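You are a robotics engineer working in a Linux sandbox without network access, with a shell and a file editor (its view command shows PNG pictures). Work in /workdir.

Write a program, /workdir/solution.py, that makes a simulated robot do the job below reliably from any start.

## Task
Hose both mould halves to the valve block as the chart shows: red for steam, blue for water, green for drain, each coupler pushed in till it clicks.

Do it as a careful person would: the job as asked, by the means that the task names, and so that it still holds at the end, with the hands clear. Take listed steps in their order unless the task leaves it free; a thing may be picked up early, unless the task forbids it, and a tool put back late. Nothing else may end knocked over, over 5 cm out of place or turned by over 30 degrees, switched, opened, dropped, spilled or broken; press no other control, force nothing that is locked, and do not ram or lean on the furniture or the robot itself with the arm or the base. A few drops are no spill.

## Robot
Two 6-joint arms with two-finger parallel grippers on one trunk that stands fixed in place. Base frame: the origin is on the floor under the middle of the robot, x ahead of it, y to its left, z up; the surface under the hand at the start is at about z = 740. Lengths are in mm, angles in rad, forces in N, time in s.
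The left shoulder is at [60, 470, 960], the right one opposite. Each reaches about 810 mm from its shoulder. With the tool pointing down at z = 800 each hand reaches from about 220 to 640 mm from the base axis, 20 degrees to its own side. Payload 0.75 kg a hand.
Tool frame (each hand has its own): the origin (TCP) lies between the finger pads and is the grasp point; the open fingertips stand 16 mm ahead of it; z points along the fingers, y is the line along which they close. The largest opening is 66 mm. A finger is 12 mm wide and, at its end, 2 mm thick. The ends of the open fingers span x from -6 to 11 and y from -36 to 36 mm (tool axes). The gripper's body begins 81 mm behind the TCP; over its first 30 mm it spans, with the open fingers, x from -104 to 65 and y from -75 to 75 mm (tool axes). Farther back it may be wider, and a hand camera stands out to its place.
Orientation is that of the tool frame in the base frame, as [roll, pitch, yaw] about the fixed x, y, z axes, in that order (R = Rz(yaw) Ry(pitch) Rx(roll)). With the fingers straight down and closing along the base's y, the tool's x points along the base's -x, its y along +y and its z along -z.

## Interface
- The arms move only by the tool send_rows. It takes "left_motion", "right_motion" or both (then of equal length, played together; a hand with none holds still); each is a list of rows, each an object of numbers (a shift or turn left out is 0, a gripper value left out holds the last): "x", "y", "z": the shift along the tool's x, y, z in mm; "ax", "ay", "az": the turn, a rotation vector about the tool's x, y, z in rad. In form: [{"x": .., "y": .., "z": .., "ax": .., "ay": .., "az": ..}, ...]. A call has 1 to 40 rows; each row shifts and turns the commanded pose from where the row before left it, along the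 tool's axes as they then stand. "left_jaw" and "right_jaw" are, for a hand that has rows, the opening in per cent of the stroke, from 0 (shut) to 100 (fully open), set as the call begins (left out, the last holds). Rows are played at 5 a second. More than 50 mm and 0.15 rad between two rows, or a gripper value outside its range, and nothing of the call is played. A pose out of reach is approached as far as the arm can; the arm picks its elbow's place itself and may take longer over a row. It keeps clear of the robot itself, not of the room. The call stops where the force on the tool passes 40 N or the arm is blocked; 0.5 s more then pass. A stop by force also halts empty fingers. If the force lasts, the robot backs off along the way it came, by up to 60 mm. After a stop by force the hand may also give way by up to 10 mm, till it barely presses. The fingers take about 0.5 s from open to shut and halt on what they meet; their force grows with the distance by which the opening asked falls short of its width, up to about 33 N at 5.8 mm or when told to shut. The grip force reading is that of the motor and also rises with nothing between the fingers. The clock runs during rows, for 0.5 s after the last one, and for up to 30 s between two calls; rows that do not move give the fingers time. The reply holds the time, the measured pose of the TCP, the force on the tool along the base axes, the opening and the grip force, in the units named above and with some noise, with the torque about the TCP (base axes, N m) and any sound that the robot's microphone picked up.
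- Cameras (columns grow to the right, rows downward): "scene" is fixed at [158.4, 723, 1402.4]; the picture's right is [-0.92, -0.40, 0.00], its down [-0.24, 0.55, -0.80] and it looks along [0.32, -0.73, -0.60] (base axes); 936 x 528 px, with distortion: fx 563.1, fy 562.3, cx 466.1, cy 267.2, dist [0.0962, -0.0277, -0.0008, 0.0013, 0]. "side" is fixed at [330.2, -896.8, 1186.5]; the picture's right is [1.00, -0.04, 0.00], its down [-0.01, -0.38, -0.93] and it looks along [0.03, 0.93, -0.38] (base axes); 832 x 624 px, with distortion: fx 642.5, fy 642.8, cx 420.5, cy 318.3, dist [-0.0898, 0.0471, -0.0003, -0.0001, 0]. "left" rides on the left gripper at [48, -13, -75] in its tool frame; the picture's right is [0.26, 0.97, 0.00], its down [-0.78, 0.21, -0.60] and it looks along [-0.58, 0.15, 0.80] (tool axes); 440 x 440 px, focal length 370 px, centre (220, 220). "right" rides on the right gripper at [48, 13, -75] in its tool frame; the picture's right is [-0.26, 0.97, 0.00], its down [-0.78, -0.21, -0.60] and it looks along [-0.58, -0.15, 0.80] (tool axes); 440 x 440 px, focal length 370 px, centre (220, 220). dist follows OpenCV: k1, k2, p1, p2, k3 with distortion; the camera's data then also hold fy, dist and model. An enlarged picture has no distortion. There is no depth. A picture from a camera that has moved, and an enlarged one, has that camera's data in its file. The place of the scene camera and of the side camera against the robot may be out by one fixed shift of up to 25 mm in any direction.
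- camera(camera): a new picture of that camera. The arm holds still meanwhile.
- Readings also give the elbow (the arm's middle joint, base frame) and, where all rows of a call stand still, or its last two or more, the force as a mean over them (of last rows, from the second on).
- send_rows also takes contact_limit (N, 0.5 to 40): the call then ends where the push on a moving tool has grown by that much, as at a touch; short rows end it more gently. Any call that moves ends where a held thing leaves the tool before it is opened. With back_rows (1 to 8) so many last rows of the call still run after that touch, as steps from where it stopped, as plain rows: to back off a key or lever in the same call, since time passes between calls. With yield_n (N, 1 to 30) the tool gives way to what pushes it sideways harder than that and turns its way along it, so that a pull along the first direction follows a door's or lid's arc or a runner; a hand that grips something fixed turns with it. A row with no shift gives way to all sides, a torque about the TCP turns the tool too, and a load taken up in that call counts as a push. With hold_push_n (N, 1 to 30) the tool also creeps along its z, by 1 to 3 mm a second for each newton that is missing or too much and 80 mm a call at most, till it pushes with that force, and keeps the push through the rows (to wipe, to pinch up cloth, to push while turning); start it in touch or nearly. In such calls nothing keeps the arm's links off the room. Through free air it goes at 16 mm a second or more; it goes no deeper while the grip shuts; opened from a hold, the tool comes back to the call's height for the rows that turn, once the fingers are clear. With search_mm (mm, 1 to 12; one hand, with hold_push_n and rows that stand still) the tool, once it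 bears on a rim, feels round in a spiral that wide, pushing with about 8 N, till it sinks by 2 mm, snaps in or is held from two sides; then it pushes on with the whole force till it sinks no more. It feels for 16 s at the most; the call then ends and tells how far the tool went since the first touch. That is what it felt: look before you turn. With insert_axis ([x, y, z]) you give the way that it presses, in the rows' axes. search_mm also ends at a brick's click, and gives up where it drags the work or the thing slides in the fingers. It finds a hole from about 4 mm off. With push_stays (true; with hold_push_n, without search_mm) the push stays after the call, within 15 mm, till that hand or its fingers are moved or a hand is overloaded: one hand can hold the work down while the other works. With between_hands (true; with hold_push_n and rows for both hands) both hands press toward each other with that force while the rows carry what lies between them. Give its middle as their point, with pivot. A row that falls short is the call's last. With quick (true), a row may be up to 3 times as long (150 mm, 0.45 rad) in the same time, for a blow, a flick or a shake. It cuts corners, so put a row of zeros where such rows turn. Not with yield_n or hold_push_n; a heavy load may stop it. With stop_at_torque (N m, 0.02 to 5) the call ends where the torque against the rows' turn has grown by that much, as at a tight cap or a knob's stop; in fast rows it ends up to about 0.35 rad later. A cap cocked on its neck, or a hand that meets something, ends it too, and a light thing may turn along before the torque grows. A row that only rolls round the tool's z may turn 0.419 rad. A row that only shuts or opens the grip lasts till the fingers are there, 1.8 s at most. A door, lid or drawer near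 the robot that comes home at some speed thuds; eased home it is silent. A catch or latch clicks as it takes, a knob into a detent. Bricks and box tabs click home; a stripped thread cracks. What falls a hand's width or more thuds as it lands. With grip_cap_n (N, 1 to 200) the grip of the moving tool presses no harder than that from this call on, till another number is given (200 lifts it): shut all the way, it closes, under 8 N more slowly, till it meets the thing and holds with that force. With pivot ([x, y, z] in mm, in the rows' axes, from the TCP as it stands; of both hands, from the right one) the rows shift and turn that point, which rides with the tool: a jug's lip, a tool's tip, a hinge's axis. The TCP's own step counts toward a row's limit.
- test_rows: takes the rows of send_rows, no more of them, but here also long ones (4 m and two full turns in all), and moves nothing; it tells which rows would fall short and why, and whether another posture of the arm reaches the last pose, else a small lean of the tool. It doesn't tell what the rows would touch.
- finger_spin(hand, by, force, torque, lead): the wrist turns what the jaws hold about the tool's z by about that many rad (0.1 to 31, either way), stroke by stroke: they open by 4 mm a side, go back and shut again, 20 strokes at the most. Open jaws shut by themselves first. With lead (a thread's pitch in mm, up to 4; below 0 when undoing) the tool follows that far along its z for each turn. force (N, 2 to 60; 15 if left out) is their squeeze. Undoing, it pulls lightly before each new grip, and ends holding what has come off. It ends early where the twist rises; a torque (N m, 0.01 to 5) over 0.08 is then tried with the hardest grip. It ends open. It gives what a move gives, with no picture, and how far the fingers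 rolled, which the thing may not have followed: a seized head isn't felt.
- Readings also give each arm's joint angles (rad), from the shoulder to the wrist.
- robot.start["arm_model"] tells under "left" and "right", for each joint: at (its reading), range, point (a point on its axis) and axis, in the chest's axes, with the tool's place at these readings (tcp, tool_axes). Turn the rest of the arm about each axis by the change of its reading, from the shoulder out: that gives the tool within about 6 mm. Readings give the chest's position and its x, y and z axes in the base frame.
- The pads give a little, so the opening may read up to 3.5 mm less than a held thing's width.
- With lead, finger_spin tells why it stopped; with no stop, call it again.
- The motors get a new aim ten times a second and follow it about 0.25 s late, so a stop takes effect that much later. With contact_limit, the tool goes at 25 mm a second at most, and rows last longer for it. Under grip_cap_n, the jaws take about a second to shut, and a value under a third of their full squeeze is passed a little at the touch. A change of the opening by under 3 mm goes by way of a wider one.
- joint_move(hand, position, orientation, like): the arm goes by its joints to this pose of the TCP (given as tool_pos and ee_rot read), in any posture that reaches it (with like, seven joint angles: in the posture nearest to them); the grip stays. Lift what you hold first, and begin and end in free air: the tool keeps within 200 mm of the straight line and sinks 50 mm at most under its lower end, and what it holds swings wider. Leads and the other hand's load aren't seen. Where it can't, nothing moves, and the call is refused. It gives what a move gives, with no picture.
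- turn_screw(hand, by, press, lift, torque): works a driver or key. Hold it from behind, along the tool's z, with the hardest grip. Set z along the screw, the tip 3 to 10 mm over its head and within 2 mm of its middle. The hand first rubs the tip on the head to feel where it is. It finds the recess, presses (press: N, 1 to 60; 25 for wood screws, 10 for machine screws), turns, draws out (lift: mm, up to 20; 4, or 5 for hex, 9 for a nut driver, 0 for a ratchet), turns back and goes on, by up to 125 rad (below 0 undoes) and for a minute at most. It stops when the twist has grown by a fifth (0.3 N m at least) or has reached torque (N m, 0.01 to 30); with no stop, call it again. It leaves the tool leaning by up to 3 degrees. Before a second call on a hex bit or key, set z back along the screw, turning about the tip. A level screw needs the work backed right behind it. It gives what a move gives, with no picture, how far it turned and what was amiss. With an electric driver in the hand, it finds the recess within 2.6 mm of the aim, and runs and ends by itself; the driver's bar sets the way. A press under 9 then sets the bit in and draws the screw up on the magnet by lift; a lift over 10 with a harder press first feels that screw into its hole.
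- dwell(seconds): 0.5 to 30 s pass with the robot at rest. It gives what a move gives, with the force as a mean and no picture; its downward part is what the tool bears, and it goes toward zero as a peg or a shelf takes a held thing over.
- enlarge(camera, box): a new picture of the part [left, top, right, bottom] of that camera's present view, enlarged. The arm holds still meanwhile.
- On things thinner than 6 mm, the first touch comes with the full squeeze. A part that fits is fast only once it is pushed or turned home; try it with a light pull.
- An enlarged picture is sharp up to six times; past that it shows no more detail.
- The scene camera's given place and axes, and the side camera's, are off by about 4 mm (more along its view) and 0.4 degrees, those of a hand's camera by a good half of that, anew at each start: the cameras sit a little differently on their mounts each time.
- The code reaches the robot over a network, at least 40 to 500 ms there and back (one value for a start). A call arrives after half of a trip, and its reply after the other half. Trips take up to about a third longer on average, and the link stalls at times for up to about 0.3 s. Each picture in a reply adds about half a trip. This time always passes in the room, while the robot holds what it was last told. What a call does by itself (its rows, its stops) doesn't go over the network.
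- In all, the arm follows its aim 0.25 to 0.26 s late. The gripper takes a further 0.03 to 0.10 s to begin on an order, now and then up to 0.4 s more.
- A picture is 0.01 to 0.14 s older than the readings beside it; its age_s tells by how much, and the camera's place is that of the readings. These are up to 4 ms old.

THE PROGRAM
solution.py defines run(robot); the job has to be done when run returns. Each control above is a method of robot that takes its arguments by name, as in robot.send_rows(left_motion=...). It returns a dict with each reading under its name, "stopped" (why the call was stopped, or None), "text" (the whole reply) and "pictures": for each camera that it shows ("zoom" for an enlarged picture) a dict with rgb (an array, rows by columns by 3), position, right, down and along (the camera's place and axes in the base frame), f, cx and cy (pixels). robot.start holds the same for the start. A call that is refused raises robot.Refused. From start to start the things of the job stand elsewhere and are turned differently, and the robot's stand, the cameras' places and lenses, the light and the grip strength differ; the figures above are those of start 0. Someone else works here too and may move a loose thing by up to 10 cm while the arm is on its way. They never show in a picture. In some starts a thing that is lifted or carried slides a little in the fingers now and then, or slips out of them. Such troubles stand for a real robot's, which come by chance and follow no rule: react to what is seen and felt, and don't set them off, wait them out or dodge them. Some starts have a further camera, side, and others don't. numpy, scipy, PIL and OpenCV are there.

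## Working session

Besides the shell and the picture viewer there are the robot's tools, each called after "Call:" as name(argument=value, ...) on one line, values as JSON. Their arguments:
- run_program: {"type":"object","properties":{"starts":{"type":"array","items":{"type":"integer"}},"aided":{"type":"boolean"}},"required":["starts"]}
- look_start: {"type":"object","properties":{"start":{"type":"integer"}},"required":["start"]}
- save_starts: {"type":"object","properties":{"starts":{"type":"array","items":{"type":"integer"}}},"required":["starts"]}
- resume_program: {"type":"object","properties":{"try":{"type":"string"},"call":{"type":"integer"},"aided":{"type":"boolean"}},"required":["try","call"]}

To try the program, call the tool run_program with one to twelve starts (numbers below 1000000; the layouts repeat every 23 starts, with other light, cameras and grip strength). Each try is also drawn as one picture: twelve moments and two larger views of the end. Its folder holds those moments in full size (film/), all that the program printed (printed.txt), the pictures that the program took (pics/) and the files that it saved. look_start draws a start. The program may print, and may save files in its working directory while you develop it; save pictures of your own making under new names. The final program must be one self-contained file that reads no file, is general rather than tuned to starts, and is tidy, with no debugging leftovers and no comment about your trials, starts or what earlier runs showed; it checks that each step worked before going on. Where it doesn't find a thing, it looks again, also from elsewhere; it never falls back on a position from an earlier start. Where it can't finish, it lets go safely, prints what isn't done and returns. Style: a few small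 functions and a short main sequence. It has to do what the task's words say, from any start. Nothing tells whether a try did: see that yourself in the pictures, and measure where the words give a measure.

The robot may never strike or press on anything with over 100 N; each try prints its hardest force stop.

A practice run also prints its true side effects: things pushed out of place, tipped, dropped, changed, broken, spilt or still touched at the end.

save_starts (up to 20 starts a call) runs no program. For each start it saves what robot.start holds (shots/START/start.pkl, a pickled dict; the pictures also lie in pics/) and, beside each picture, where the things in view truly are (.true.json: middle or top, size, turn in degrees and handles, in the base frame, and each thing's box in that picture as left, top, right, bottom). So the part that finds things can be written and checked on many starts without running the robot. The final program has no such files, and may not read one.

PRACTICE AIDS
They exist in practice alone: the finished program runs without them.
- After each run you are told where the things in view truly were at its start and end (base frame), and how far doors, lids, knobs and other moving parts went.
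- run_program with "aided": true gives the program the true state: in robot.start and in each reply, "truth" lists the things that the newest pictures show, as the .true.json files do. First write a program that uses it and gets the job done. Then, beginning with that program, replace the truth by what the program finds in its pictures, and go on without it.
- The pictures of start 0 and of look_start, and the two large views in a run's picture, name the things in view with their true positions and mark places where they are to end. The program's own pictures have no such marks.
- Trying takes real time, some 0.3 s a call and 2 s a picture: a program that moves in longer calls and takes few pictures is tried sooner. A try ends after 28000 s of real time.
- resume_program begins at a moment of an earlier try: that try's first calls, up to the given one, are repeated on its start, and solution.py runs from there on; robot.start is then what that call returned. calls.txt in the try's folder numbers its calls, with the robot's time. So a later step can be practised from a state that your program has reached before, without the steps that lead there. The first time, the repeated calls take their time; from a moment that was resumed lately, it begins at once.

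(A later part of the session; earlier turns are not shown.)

```bash
cd /workdir; cat src/a_core.py src/b_bench.py
```

```text
"""Hose both mould halves to the valve block, colour to colour, each coupler pushed in till it clicks.

The row of ports serves as a calibration target for both arms and their cameras. All poses are
4 x 4 matrices in the true base frame; lengths are in mm, angles in rad, forces in N.
"""
from collections import namedtuple
from contextlib import suppress

import cv2
import numpy as np
from scipy import ndimage
from scipy.optimize import least_squares
from scipy.spatial.transform import Rotation

UP = np.array([0., 0., 1.])
TABLE = 740.
AXIS_Z = TABLE + 9.5                 # height of a lying coupler's axis
HOSE_Z = TABLE + 5.
PORT_Z = TABLE + 40.
OWN, PLAIN, RED, BLUE, GREEN, BRASS, UNSEEN = range(-1, 6)
COLOUR_NAMES = {RED: 'red', BLUE: 'blue', GREEN: 'green'}
HUES = np.array([[0, 0, 0], [.82, -.41, -.41], [-.62, -.15, .77], [-.68, .73, -.05], [.56, .23, -.79]])

# The twelve ports from left to right: mould A, valves to A, valves to B, mould B.
PORT_ALONG = np.array([310, 260, 210, 118, 72, 26, -26, -72, -118, -210, -260, -310.])
PORT_COLOUR = np.array([RED, BLUE, GREEN] * 4)
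PORT_BLOCK = np.array([0] * 3 + [1] * 6 + [2] * 3)
GROUP_NAMES = ('mould A', 'valve to A', 'valve to B', 'mould B')
DISC_RADIUS = 15.5
HOSE_ORDER = ((6, 9), (7, 10), (8, 11), (2, 5), (1, 4), (0, 3))    # the two ports of each hose, inner ones first

# A coupler is measured along its axis from the middle of its colour band.
TIP = 35.5
NIPPLE = 15.
TAIL = 22.
HOSE_LENGTH = 385.
PACE = 7.                            # between the points of a traced hose

STIFFNESS = np.array([100., 350., 390., 50., 140., 10.])   # of the joints, N m / rad
REACH = 585.                         # from shoulder to wrist, with the elbow still bent
WRIST = 200.                         # from wrist to TCP

PAD = np.array([0., 0., 8.])         # middle of the grip, in the hand's frame
CHANCE = np.random.default_rng(0)
STILL = [{'x': 0.}]                  # a row that does not move

Part = namedtuple('Part', 'colour at axis quality')


class Trouble(Exception):
    """A step did not work and has to be begun anew."""


# ---------------------------------------------------------------- geometry

def unit(v):
    return v / np.linalg.norm(v, axis=-1, keepdims=True)


def norm(v):
    return np.linalg.norm(v, axis=-1)


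def direction(yaw, tilt=0.):
    return np.stack([np.cos(yaw) * np.cos(tilt), np.sin(yaw) * np.cos(tilt), np.sin(tilt) + 0 * yaw], -1)


def bearing(v):
    return np.arctan2(v[..., 1], v[..., 0])


def wrapped(angle):
    return (angle + np.pi) % (2 * np.pi) - np.pi


def across(axis):
    """The level direction to the left of an axis, and the one above it."""
    left = unit(np.cross(UP, axis))
    return left, np.cross(axis, left)


def grid(*ranges):
    return np.stack(np.meshgrid(*ranges, indexing='ij'), -1).reshape(-1, len(ranges))


def pose(position, axes):
    T = np.eye(4)
    T[:3, :3], T[:3, 3] = axes, position
    return T


def mapped(T, points):
    """Points given in a pose's own frame."""
    return points @ T[:3, :3].T + T[:3, 3]


def shifted(T, by):
    return pose(T[:3, 3] + by, T[:3, :3])


def backed(T, by):
    """The hand drawn back along its fingers."""
    return shifted(T, -by * T[:3, 2])


def turn(rotvec):
    return Rotation.from_rotvec(rotvec).as_matrix()


def difference(T, start):
    """Shift and rotation vector that lead from one pose to another."""
    spin = Rotation.from_matrix(T[..., :3, :3] @ np.swapaxes(start[..., :3, :3], -1, -2))
    return np.concatenate([T[..., :3, 3] - start[..., :3, 3], spin.as_rotvec()], -1)


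def hand_axes(axis, pitch=0., roll=0.):
    """Fingers down astride an axis and looking along it, then leaning back and to the right."""
    left, up = across(axis)
    return turn(roll * axis) @ turn(-pitch * left) @ np.column_stack([-axis, left, -up])


# ---------------------------------------------------------------- pictures

class View:
    """A hand picture with its pixels sorted by colour."""

    def __init__(self, arm, picture):
        self.arm, self.q = arm, arm.q
        self.f, self.centre = picture['f'], np.array([picture['cx'], picture['cy']]) - .5
        self.rgb = picture['rgb']  #D
        self.image = cv2.GaussianBlur(picture['rgb'].astype(np.float32), (0, 0), .9) / np.float32(arm.white)
        lifted = self.image + .04
        a, b = np.log(lifted[..., 0] / lifted[..., 1]), np.log(lifted[..., 2] / lifted[..., 1])
        self.label = np.select(
            [lifted.max(2) < .17, (a > .33) & (b > .05 - .5 * a) & (b > -.3), (b > .25) & (a < -.1),
             (a < -.25) & (b < .05), (b < -.3) & (a > -.05)], [PLAIN, RED, BLUE, GREEN, BRASS], PLAIN).astype(np.uint8)
        self.place()

    def place(self):
        T = self.arm.camera_pose(self.q)
        self.eye, self.axes = T[:3, 3], T[:3, :3]

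    def pixel(self, points):
        seen = (points - self.eye) @ self.axes
        return seen[..., :2] / np.maximum(seen[..., 2:], 1) * self.f + self.centre

    def ray(self, pixels):
        flat = (pixels - self.centre) / self.f
        return unit(np.concatenate([flat, np.ones_like(flat[..., :1])], -1) @ self.axes.T)

    def on_level(self, pixels, z):
        ray = self.ray(pixels)
        return self.eye + ray * (z - self.eye[2]) / np.minimum(ray[..., 2:], -1e-3)

    def colours(self, pixels):
        return ndimage.map_coordinates(self.label, [pixels[..., 1], pixels[..., 0]], order=0, cval=UNSEEN)

    def blank(self, start, end, radius):
        """Leave a rod out of the sorted pixels."""
        ends = self.pixel(np.array([start, end])).astype(int).tolist()
        cv2.line(self.label, *ends, UNSEEN, int(2 * radius * self.f / norm(end - self.eye)) + 1)

    def edges(self, pixels, normals, inner, outer, reach):
        """Where the colour turns from inner to outer along each normal, and whether it does."""
        steps = np.linspace(-reach, reach, 2 * int(max(8, 2 * reach)) + 1)
        lines = pixels[:, None] + steps[:, None] * normals[:, None]
        hue = unit(HUES[inner] - HUES[outer])
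        where = [lines[..., 1], lines[..., 0]]
        profile = sum(hue[:, k, None] * ndimage.map_coordinates(self.image[..., k], where, order=1) for k in range(3))
        slope = -np.gradient(profile, steps, axis=1)
        peak, top = slope.argmax(1), slope.max(1)
        weight = np.maximum(slope - .6 * top[:, None], 0) * (abs(steps - steps[peak, None]) < 3)
        found = pixels + normals * (weight @ steps / (weight.sum(1) + 1e-9))[:, None]
        inside = ((found > 4) & (found < len(self.label) - 4)).all(1)
        good = (top > .008) & (peak > 0) & (peak < len(steps) - 1) & inside
        return found, good & (self.colours(found - 3 * normals) == inner) & (self.colours(found + 3 * normals) == outer)


def surface(at, axis, eye, along, around, radius):
    """Points and normals on round parts; `around` runs from -1 to 1 over the side that the eye sees."""
    at, axis = at[..., None, :], axis[..., None, :]
    left, up = across(axis)
    x, y = ((eye - at) * up).sum(-1), ((eye - at) * left).sum(-1)
    angle = np.arctan2(y, x) + around * np.arccos(np.minimum(radius / np.hypot(x, y), .9))
    normal = np.cos(angle)[..., None] * up + np.sin(angle)[..., None] * left
    return at + along[:, None] * axis + radius[:, None] * normal, normal


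# Outline points of a coupler: along, around, radius, outward way along the axis (0 on the flanks),
# inner and outer colour.
COUPLER_OUTLINE = np.array(
    [(s, t, 9.5, way, inner, outer) for t in np.linspace(-.8, .8, 17)
     for s, way, inner, outer in ((-4.5, -1, OWN, BRASS), (4.5, 1, OWN, BRASS), (19., 1, BRASS, PLAIN))]
    + [(s, t, 9.5, 0, OWN, PLAIN) for t in (-1, 1) for s in np.linspace(-3, 3, 5)]
    + [(s, t, 9.5, 0, BRASS, PLAIN) for t in (-1, 1) for s in np.linspace(9.5, 17, 6)]
    + [(s, t, 9.35, 0, BRASS, PLAIN) for t in (-1, 1) for s in (-6.5, -5.5, 5.5, 6.8)]).T

# What a coupler looks like: along, around, radius, colour, weight (below 0 where it must not show).
COUPLER_PATTERN = np.array(
    [(s, t, 9.4, colour, weight) for t in np.linspace(-.66, .66, 5) for s, colour, weight in
     ((-2, OWN, .033), (2, OWN, .033), (-6.5, BRASS, .02), (7.5, BRASS, .028), (12, BRASS, .028), (16.5, BRASS, .028))]
    + [(s, t, 5., OWN, .025) for t in (-.4, 0, .4) for s in (-28, -35)]
    + [(s, t, 14., colour, -.04) for t in (-1, 1) for s, colour in ((-2, OWN), (2, OWN), (7, BRASS), (15, BRASS))]
    + [(24, t, 8., BRASS, -.03) for t in (-.7, 0, .7)]).T


def coupler_outline(colour, at, axis, eye):
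    along, around, radius, way, inner, outer = COUPLER_OUTLINE
    points, normal = surface(at, axis, eye, along, around, radius)
    rim = way[:, None] != 0
    return (points, np.where(rim, np.cross(axis, normal), axis), np.where(rim, way[:, None] * axis, normal),
            np.where(inner == OWN, colour, inner).astype(int), outer.astype(int))


def disc_outline(colour, at, axis, eye):
    left, up = across(axis)
    angle = np.linspace(0, 2 * np.pi, 72, endpoint=False)[:, None]
    normal = np.cos(angle) * up + np.sin(angle) * left
    return at + DISC_RADIUS * normal, np.cross(axis, normal), normal, np.full(72, colour), np.zeros(72, int)


def fit(view, outline, part, depth_spread, tilt_spread, yaw_spread=.4, reaches=(4, 2.5, 1)):
    """Move a part till its outline lies on the picture's edges; quality is the share that does."""
    ray = unit(part.at - view.eye)
    basis = np.array([*across(ray), ray])
    scale = view.f / norm(part.at - view.eye)
    angles = np.array([np.arctan2(part.axis[1], part.axis[0]), np.arcsin(part.axis[2])])
    prior = (.1 / np.array([10, 10, depth_spread, yaw_spread, tilt_spread])) ** 2

    def model(x):
        return outline(part.colour, part.at + x[:3] @ basis, direction(*angles + x[3:]), view.eye)

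    def misfit(x):
        return ((view.pixel(model(x)[0]) - found) * normals).sum(1)[good] / scale

    x = np.zeros(5)
    for reach in reaches:
        points, tangent, outward, inner, outer = model(x)
        pixels = view.pixel(points)
        normals = unit(view.pixel(points + .1 * tangent) - pixels)[:, ::-1] * [1, -1]
        normals *= np.sign(((view.pixel(points + .1 * outward) - pixels) * normals).sum(1))[:, None]
        found, good = view.edges(pixels, normals, inner, outer, max(2.5, reach * scale))
        if good.sum() < 10:
            return part._replace(quality=0.)
        error = misfit(x)
        slope = np.array([misfit(x + 1e-4 * e) - error for e in np.eye(5)]).T / 1e-4
        step = np.zeros(5)
        for width in np.array([8, 4, 2, 1, 1, 1]) * (.1 * reach + .05):
            weight = 1 / (1 + ((error + slope @ step) / width) ** 2)
            step = -np.linalg.solve(slope.T * weight @ slope + np.diag(prior), slope.T * weight @ error + prior * x)
        x = x + step
    quality = (abs(misfit(x)) < max(.3, .8 / scale)).sum() / len(good)
    view.__dict__.setdefault('fits', []).append((view.pixel(model(x)[0]), found, good, misfit(x)))  #D
    return Part(part.colour, part.at + x[:3] @ basis, direction(*angles + x[3:]), quality)


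def likeness(view, at, axis):
    """How much each pose looks like a red, a blue and a green coupler; what other hoses hide counts a little."""
    along, around, radius, wanted, weight = COUPLER_PATTERN
    seen = view.colours(view.pixel(surface(at, axis, view.eye, along, around, radius)[0]))
    return np.stack([(seen == np.where(wanted == OWN, colour, wanted)) @ weight
                     + ~np.isin(seen, (PLAIN, BRASS, colour)) @ np.maximum(.4 * weight, 0)
                     for colour in COLOUR_NAMES], -1)


def find_discs(view):
    """Ports: colour discs round a dark hole."""
    for colour in COLOUR_NAMES:
        contours, tree = cv2.findContours(np.uint8(view.label == colour), cv2.RETR_CCOMP, cv2.CHAIN_APPROX_NONE)
        for hole, (_, _, _, parent) in zip(contours, tree[0] if contours else []):
            if parent < 0 or len(hole) < 8 or not .04 < cv2.contourArea(hole) / cv2.contourArea(contours[parent]) < .3:
                continue
            ray = view.ray(hole[:, 0].mean(0))
            depth = view.f * DISC_RADIUS / cv2.minEnclosingCircle(contours[parent])[1]
            guess = Part(colour, view.eye + ray * depth / (ray @ view.axes[:, 2]), direction(0), 0)
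            disc = fit(view, disc_outline, guess, 30, .1, .2)
            if disc.quality > .8 and abs(disc.at[2] - PORT_Z) < 60:
                yield disc


def likeliest(view, colour, at, axes):
    """The middle of those poses that look most like a coupler of this colour."""
    scores = likeness(view, at, axes)[:, colour - RED]
    weight = np.maximum(scores - scores.max() + .06, 0)
    return Part(colour, weight @ at / weight.sum(), unit(weight @ axes), scores.max())


def find_couplers(view, level=AXIS_Z):
    """Couplers at about this height: a colour band between brass, the longer piece towards the nipple."""
    pixels = np.dstack(np.indices(view.label.shape)[::-1])
    pixel_size = norm(view.on_level(pixels, level) - view.eye) / view.f
    near = [cv2.distanceTransform(np.uint8(~np.isin(view.label, colours)), cv2.DIST_L2, 3) * pixel_size < 8
            for colours in (BRASS, list(COLOUR_NAMES))]
    spots = view.on_level(pixels[near[0] & near[1] & (pixel_size < 1.6)], level)[:, :2]
    spots = 3 * np.unique((spots / 3).round(), axis=0)
    yaws = np.tile(np.arange(0, 2 * np.pi, np.pi / 12), len(spots))
    at = np.repeat(np.column_stack([spots, np.full(len(spots), level)]), 24, 0)
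    scores, found = likeness(view, at, direction(yaws)), []
    nudges = grid(np.arange(-3, 4), np.arange(-3, 4), [0], np.arange(-.3, .31, .075))
    while len(scores) and scores.max() > .42:
        best, colour = np.unravel_index(scores.argmax(), scores.shape)
        guess = likeliest(view, colour + RED, at[best] + nudges[:, :3], direction(yaws[best] + nudges[:, 3]))
        part = fit(view, coupler_outline, guess, 10, .15)
        if part.quality < .5:
            part = fit(view, coupler_outline, guess, .03, .002, .02, (2, 1))
        score = max(guess.quality, likeness(view, part.at, part.axis)[colour])
        view.__dict__.setdefault('notes', []).append((guess, scores.max(), part, score))  #D
        if score > max(.58, .9 - part.quality):
            found.append(part)
        scores[norm(at + 5 * direction(yaws) - guess.at - 5 * guess.axis) < 16] = 0
    return found


def trace(view, part):
    """The first two thirds of the hose behind a coupler, followed under other hoses too."""
    inside = cv2.distanceTransform(np.uint8(view.label == part.colour), cv2.DIST_L2, 3)
    start = view.on_level(view.pixel(part.at - TAIL * part.axis), HOSE_Z)
    paths = (start + np.outer((-4, 0, 4), across(part.axis)[0]))[:, None]
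    yaws, scores = np.full(3, bearing(-part.axis)), np.zeros(3)
    for _ in range(int(.67 * HOSE_LENGTH / PACE)):
        parent, bend = np.repeat(np.arange(len(paths)), 9), np.tile(np.linspace(-.4, .4, 9), len(paths))
        yaws = yaws[parent] + bend
        ends = paths[parent, -1] + PACE * direction(yaws)
        pixels = view.pixel(ends)
        middle = np.minimum(ndimage.map_coordinates(inside, pixels.T[::-1], order=1) / 5, 1)
        scores = scores[parent] + middle - .7 * (view.colours(pixels) == PLAIN) - 3 * bend ** 2
        best = np.argsort(-scores)
        best = best[np.sort(np.unique((np.c_[ends, 14 * yaws][best] / 2).round(), axis=0, return_index=True)[1])[:300]]
        paths, yaws, scores = np.concatenate([paths[parent], ends[:, None]], 1)[best], yaws[best], scores[best]
    lost = np.convolve(np.isin(view.colours(view.pixel(paths[0])), (PLAIN, UNSEEN)), np.ones(3))[2:] == 3
    return paths[0][:np.r_[lost, True].argmax()]


def clutter(view, part, T, half_width):
    """Share of the fingers' room in which other hoses or couplers show."""
    points = mapped(T, grid(np.linspace(-9, 9, 5), np.linspace(-half_width, half_width, 9), (16, 4, -8, -20)))
    seen = view.colours(view.pixel(points))
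    own = abs(unit(np.cross(points - view.eye, part.axis)) @ (part.at - view.eye)) < 12
    return ((seen != PLAIN) & ~(own & np.isin(seen, (part.colour, BRASS)))).mean()


# ---------------------------------------------------------------- arms

class Arm:
    """One arm: `q` are its joint readings, `aim` what it was told, `errors` its calibration."""

    def __init__(self, robot, side):
        self.robot, self.side = robot, side
        self.sign = 1 if side == 'left' else -1
        model = robot.start['arm_model'][side]
        self.used = [j for j, (low, high) in enumerate(model['range']) if high > low]
        self.rest = np.array(model['at'])[self.used]
        chest = np.array(robot.start['chest position']).round()
        points = np.array(model['point'])[self.used] + chest
        self.shoulder = points[1]
        self.screws = []
        for axis, point in zip(unit(np.array(model['axis'])[self.used]), points):
            spin = np.cross(np.eye(3), axis)
            self.screws.append(np.block([[spin, -spin @ point[:, None]], [np.zeros(4)]]))
        self.home = pose(model['tcp'] + chest, Rotation.from_matrix(np.transpose(model['tool_axes'])).as_matrix())
        self.errors = np.zeros(12)       # joint offsets, then shift and turn of the camera on its mount
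        self.note(robot.start)
        self.aim = self.q
        picture = robot.start['pictures'][side]
        self.mount = np.linalg.inv(self.forward(self.q)) @ self.picture_pose(picture)
        near = picture['rgb'][:140].reshape(-1, 3).astype(float)
        self.white = np.median(near[near.sum(1) >= np.median(near.sum(1))], 0)
        self.way = np.zeros(6)           # which way each joint last went
        self.drag = np.full(6, .008)     # how far it trails its aim from friction
        self.sag = np.zeros(6)           # and from everything else
        self.held = None                 # the coupler in the fingers, in the hand's frame
        self.parked = False
        self.popped = False              # whether a coupler was heard to leave its port

    @staticmethod
    def picture_pose(picture):
        axes = np.transpose([picture['right'], picture['down'], picture['along']])
        return pose(picture['position'], Rotation.from_matrix(axes).as_matrix())

    def forward(self, q):
        T = self.home
        for j in reversed(range(6)):
            angle, screw = (q - self.rest)[..., j, None, None], self.screws[j]
            T = (np.eye(4) + np.sin(angle) * screw + (1 - np.cos(angle)) * (screw @ screw)) @ T
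        return T

    def jacobian(self, q):
        return difference(self.forward(q + 1e-5 * np.eye(6)), self.forward(q)).T / 1e-5

    def inverse(self, T, q):
        for _ in range(40):
            step = np.linalg.solve(self.jacobian(q), difference(T, self.forward(q)))
            q = q + step / max(1, abs(step).max() / .3)
            if abs(step).max() < 1e-5:
                break
        return q

    def stretch(self, T):
        return norm(T[:3, 3] - WRIST * T[:3, 2] - self.shoulder)

    def twist(self, T):
        """Roughly the last joint's angle."""
        return wrapped(bearing(-T[:3, 0]) - bearing(T[:3, 3] - WRIST * T[:3, 2] - self.shoulder))

    def joints_for(self, T):
        """The readings at which the hand truly has this pose, or comes nearest to it."""
        out = T[:3, 3] - WRIST * T[:3, 2] - self.shoulder
        T = shifted(T, unit(out) * min(0, REACH + 12 - norm(out)))
        q = self.inverse(T, np.r_[-bearing(out), self.rest[1:5], self.twist(T)]) - self.errors[:6]
        q[5] = np.clip(wrapped(q[5]), -3, 3)
        return q

    @property
    def hand(self):
        return self.forward(self.q + self.errors[:6])

    def camera_pose(self, q, errors=None):
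        errors = self.errors if errors is None else errors
        return self.forward(q + errors[:6]) @ self.mount @ pose(errors[6:9], turn(errors[9:]))

    def note(self, reply):
        axes = Rotation.from_euler('xyz', reply[self.side + '_ee_rot']).as_matrix()
        read = pose(reply[self.side + '_tool_pos'], axes)
        self.q = self.inverse(read, np.array(reply[self.side + '_joint angles'])[self.used])
        self.width, self.force = reply[self.side + '_width'], np.array(reply[self.side + '_force'])

    def look(self):
        picture = self.robot.camera(camera=self.side)['pictures'][self.side]
        self.q = self.inverse(self.picture_pose(picture) @ np.linalg.inv(self.mount), self.q)
        return View(self, picture)

    def rows_to(self, goal, step):
        """Rows that turn all joints evenly to these angles, which become the aim."""
        def steps(count):
            path = self.forward(np.linspace(self.aim, goal, count + 1))
            return difference(np.linalg.inv(path[:-1]) @ path[1:], np.eye(4))

        fine = 30 * steps(30)
        rows = steps(int(max(norm(fine[:, :3]).max() / step, norm(fine[:, 3:]).max() / .14)) + 1)
        self.aim = goal
        return [dict(zip(('x', 'y', 'z', 'ax', 'ay', 'az'), row.tolist())) for row in rows]

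    def send(self, rows, jaw=None):
        """Plays the rows; returns the reply's text, and why they were not played out, if so."""
        options = {} if jaw is None else {self.side + '_jaw': min(100., jaw / .66)}
        self.parked = False
        for first in range(0, len(rows), 40):
            reply = self.robot.send_rows(**{self.side + '_motion': rows[first:first + 40]}, **options)
            self.note(reply)
            log_reply(self, reply)  #D
            self.popped |= 'pop' in reply['text']
            stop = reply['stopped'] or 'out of reach' in reply['text'] and 'out of reach'
            if stop:
                break
        if stop:
            self.drop_aim()
        return reply['text'], stop

    def drop_aim(self):
        """The robot has given up its aim and holds the pose that it has."""
        log('RESYNC')  #D
        self.aim, self.sag = self.q, np.zeros(6)

    def move(self, *poses, step=45., jaw=None, before=0, after=0, touching=False):
        """Through these poses, aiming ahead by as much as the joints trail; returns how far the hand is short."""
        rows, goal, way = STILL * before, self.q, self.way
        for T in poses:
            start, goal = goal, self.joints_for(T)
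            self.way = np.where(abs(goal - start) > .001, np.sign(goal - start), self.way)
            rows += self.rows_to(goal + self.sag + self.way * self.drag, step)
        _, stop = self.send(rows + STILL * after, jaw)
        log_move(self, poses[-1], start, goal, way)  #D
        if self.held and self.width < 12:
            self.held = None
            raise Trouble('the coupler slipped out of the fingers')
        if stop:
            raise Trouble('a move was stopped')
        if norm((self.forward(self.aim) - self.forward(self.q))[:3, 3]) > 48 and norm(self.force) < 12:
            self.drop_aim()
        elif not touching:
            reversed_ = (self.way == -way) * (abs(goal - start) > .03)
            self.drag = np.clip(self.drag + .1 * (goal - self.q) * self.way * reversed_, .002, .02)
            self.sag = np.clip(self.aim - self.q - self.way * self.drag, -.045, .045)
        return norm((self.forward(goal) - self.forward(self.q))[:3, 3])

    def grip(self, jaw):
        self.send(STILL * 2, jaw)


# ---------------------------------------------------------------- the row of ports

def port_name(port):
    return '%s at %s' % (COLOUR_NAMES[PORT_COLOUR[port]], GROUP_NAMES[port // 3])


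def port_places(layout):
    """Middles and inward axes of the ports; layout is the row's x, y, yaw and each mould's departure from it."""
    x, y, yaw = (layout[:3] + np.array([layout[3:6], [0, 0, 0], layout[6:9]]))[PORT_BLOCK].T
    middle = np.array([260., 0, -260])[PORT_BLOCK]
    left = np.column_stack([-np.sin(yaw), np.cos(yaw), 0 * yaw])
    places = (np.column_stack([x, y, np.full(12, PORT_Z)]) + middle[:, None] * direction(layout[2] + np.pi / 2)
              + (PORT_ALONG - middle)[:, None] * left)
    return places, np.cross(left, UP)


class Row:
    """The ports as seen so far; fitting them to all sightings also calibrates the arms."""

    ARM_SPREAD = np.r_[np.radians([1.5, .4, .6, 3.5, 2, 2.5]), 3, 3, 4, np.radians([.3, .3, .3])]
    LAYOUT_SPREAD = np.array([100, 100, .3, 2, 2, .01, 2, 2, .01])

    def __init__(self, arms):
        self.arms, self.sightings, self.layout = arms, [], None
        self.plugged, self.seats = set(), {}

    def add(self, view):
        for disc in find_discs(view):
            self.sightings.append((view.arm, view.q, disc.colour, (disc.at - view.eye) @ view.axes))

    def seen_at(self):
        return np.array([mapped(arm.camera_pose(q), seen) for arm, q, _, seen in self.sightings])

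    def match(self, layout, points):
        colours = np.array([s[2] for s in self.sightings])
        gaps = norm(points[:, None] - port_places(layout)[0]) + 1e3 * (colours[:, None] != PORT_COLOUR)
        return gaps.argmin(1), gaps.min(1)

    def first_guess(self):
        points = self.seen_at()
        guesses = grid([np.median(points[:, 0])], range(-400, 400, 10), (-.3, -.15, 0, .15, .3), *[[0]] * 6)
        return min(guesses, key=lambda g: np.minimum(self.match(g, points)[1], 100).sum())

    def solve(self, tolerance):
        ports, gaps = self.match(self.layout, self.seen_at())
        owner = np.array([self.arms.index(s[0]) for s in self.sightings])
        q, seen = np.array([s[1] for s in self.sightings]), np.array([s[3] for s in self.sightings])
        spread = np.r_[self.ARM_SPREAD, self.ARM_SPREAD, self.LAYOUT_SPREAD]
        expected = np.r_[np.zeros(24), self.layout[:3], np.zeros(6)]

        def misfit(x):
            places, errors = port_places(x[24:])[0], []
            for k, arm in enumerate(self.arms):
                use = (owner == k) & (gaps < tolerance)
                cameras = arm.camera_pose(q[use], x[12 * k:12 * k + 12])
                model = np.einsum('nk,nkj->nj', places[ports[use]] - cameras[:, :3, 3], cameras[:, :3, :3])
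                ratio = seen[use, 2:] / model[:, 2:]
                aside = (model * ratio - seen[use])[:, :2] / (.15 + .001 * seen[use, 2:])
                errors += [aside.ravel(), (ratio.ravel() - 1) / .015]
            errors = np.concatenate(errors)
            return np.r_[errors / (1 + (errors * 4 / tolerance) ** 2) ** .25, (x - expected) / spread]

        x = np.r_[self.arms[0].errors, self.arms[1].errors, self.layout]
        x = least_squares(misfit, x, x_scale=spread, max_nfev=20, xtol=1e-4).x
        self.arms[0].errors, self.arms[1].errors, self.layout = x[:12], x[12:24], x[24:]
        self.places, self.axes = port_places(self.layout)

    def refit(self):
        """Returns which ports have been seen where the fit has them."""
        if len(self.sightings) < 6:
            return set()
        if self.layout is None:
            self.layout = self.first_guess()
            self.solve(100)
        self.solve(30)
        self.solve(8)
        ports, gaps = self.match(self.layout, self.seen_at())
        return set(ports[gaps < 12])

    def local(self, points):
        """Coordinates into the face, to the left of the row's middle, and above the floor."""
        return (points - [*self.layout[:2], 0]) @ turn(self.layout[2] * UP)

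    def place(self, into, left):
        return turn(self.layout[2] * UP) @ [into, left, AXIS_Z] + [*self.layout[:2], 0]

    def intrusion(self, points):
        """How deep any of these points is in the moulds or the valve block."""
        into, left, z = self.local(points).T
        top = TABLE + np.where(abs(left) < 150, 113, 93)
        return max(0, np.minimum.reduce([into + 2, 353 - abs(left), top - z]).max())

    def cramped(self, point):
        """Whether fingers that go down here would come too near the face or a plugged coupler."""
        into, left, _ = self.local(point)
        beside_coupler = any(abs(left - PORT_ALONG[port]) < 32 for port in self.plugged)
        return into > -45 and abs(left) < 385 or into > -62 and beside_coupler

    def outside(self, port):
        """A place along the row beyond all plugged hoses, on this port's side."""
        side = np.sign(PORT_ALONG[port])
        return side * (max([260, *side * PORT_ALONG[list(self.plugged)]]) + 115)
```

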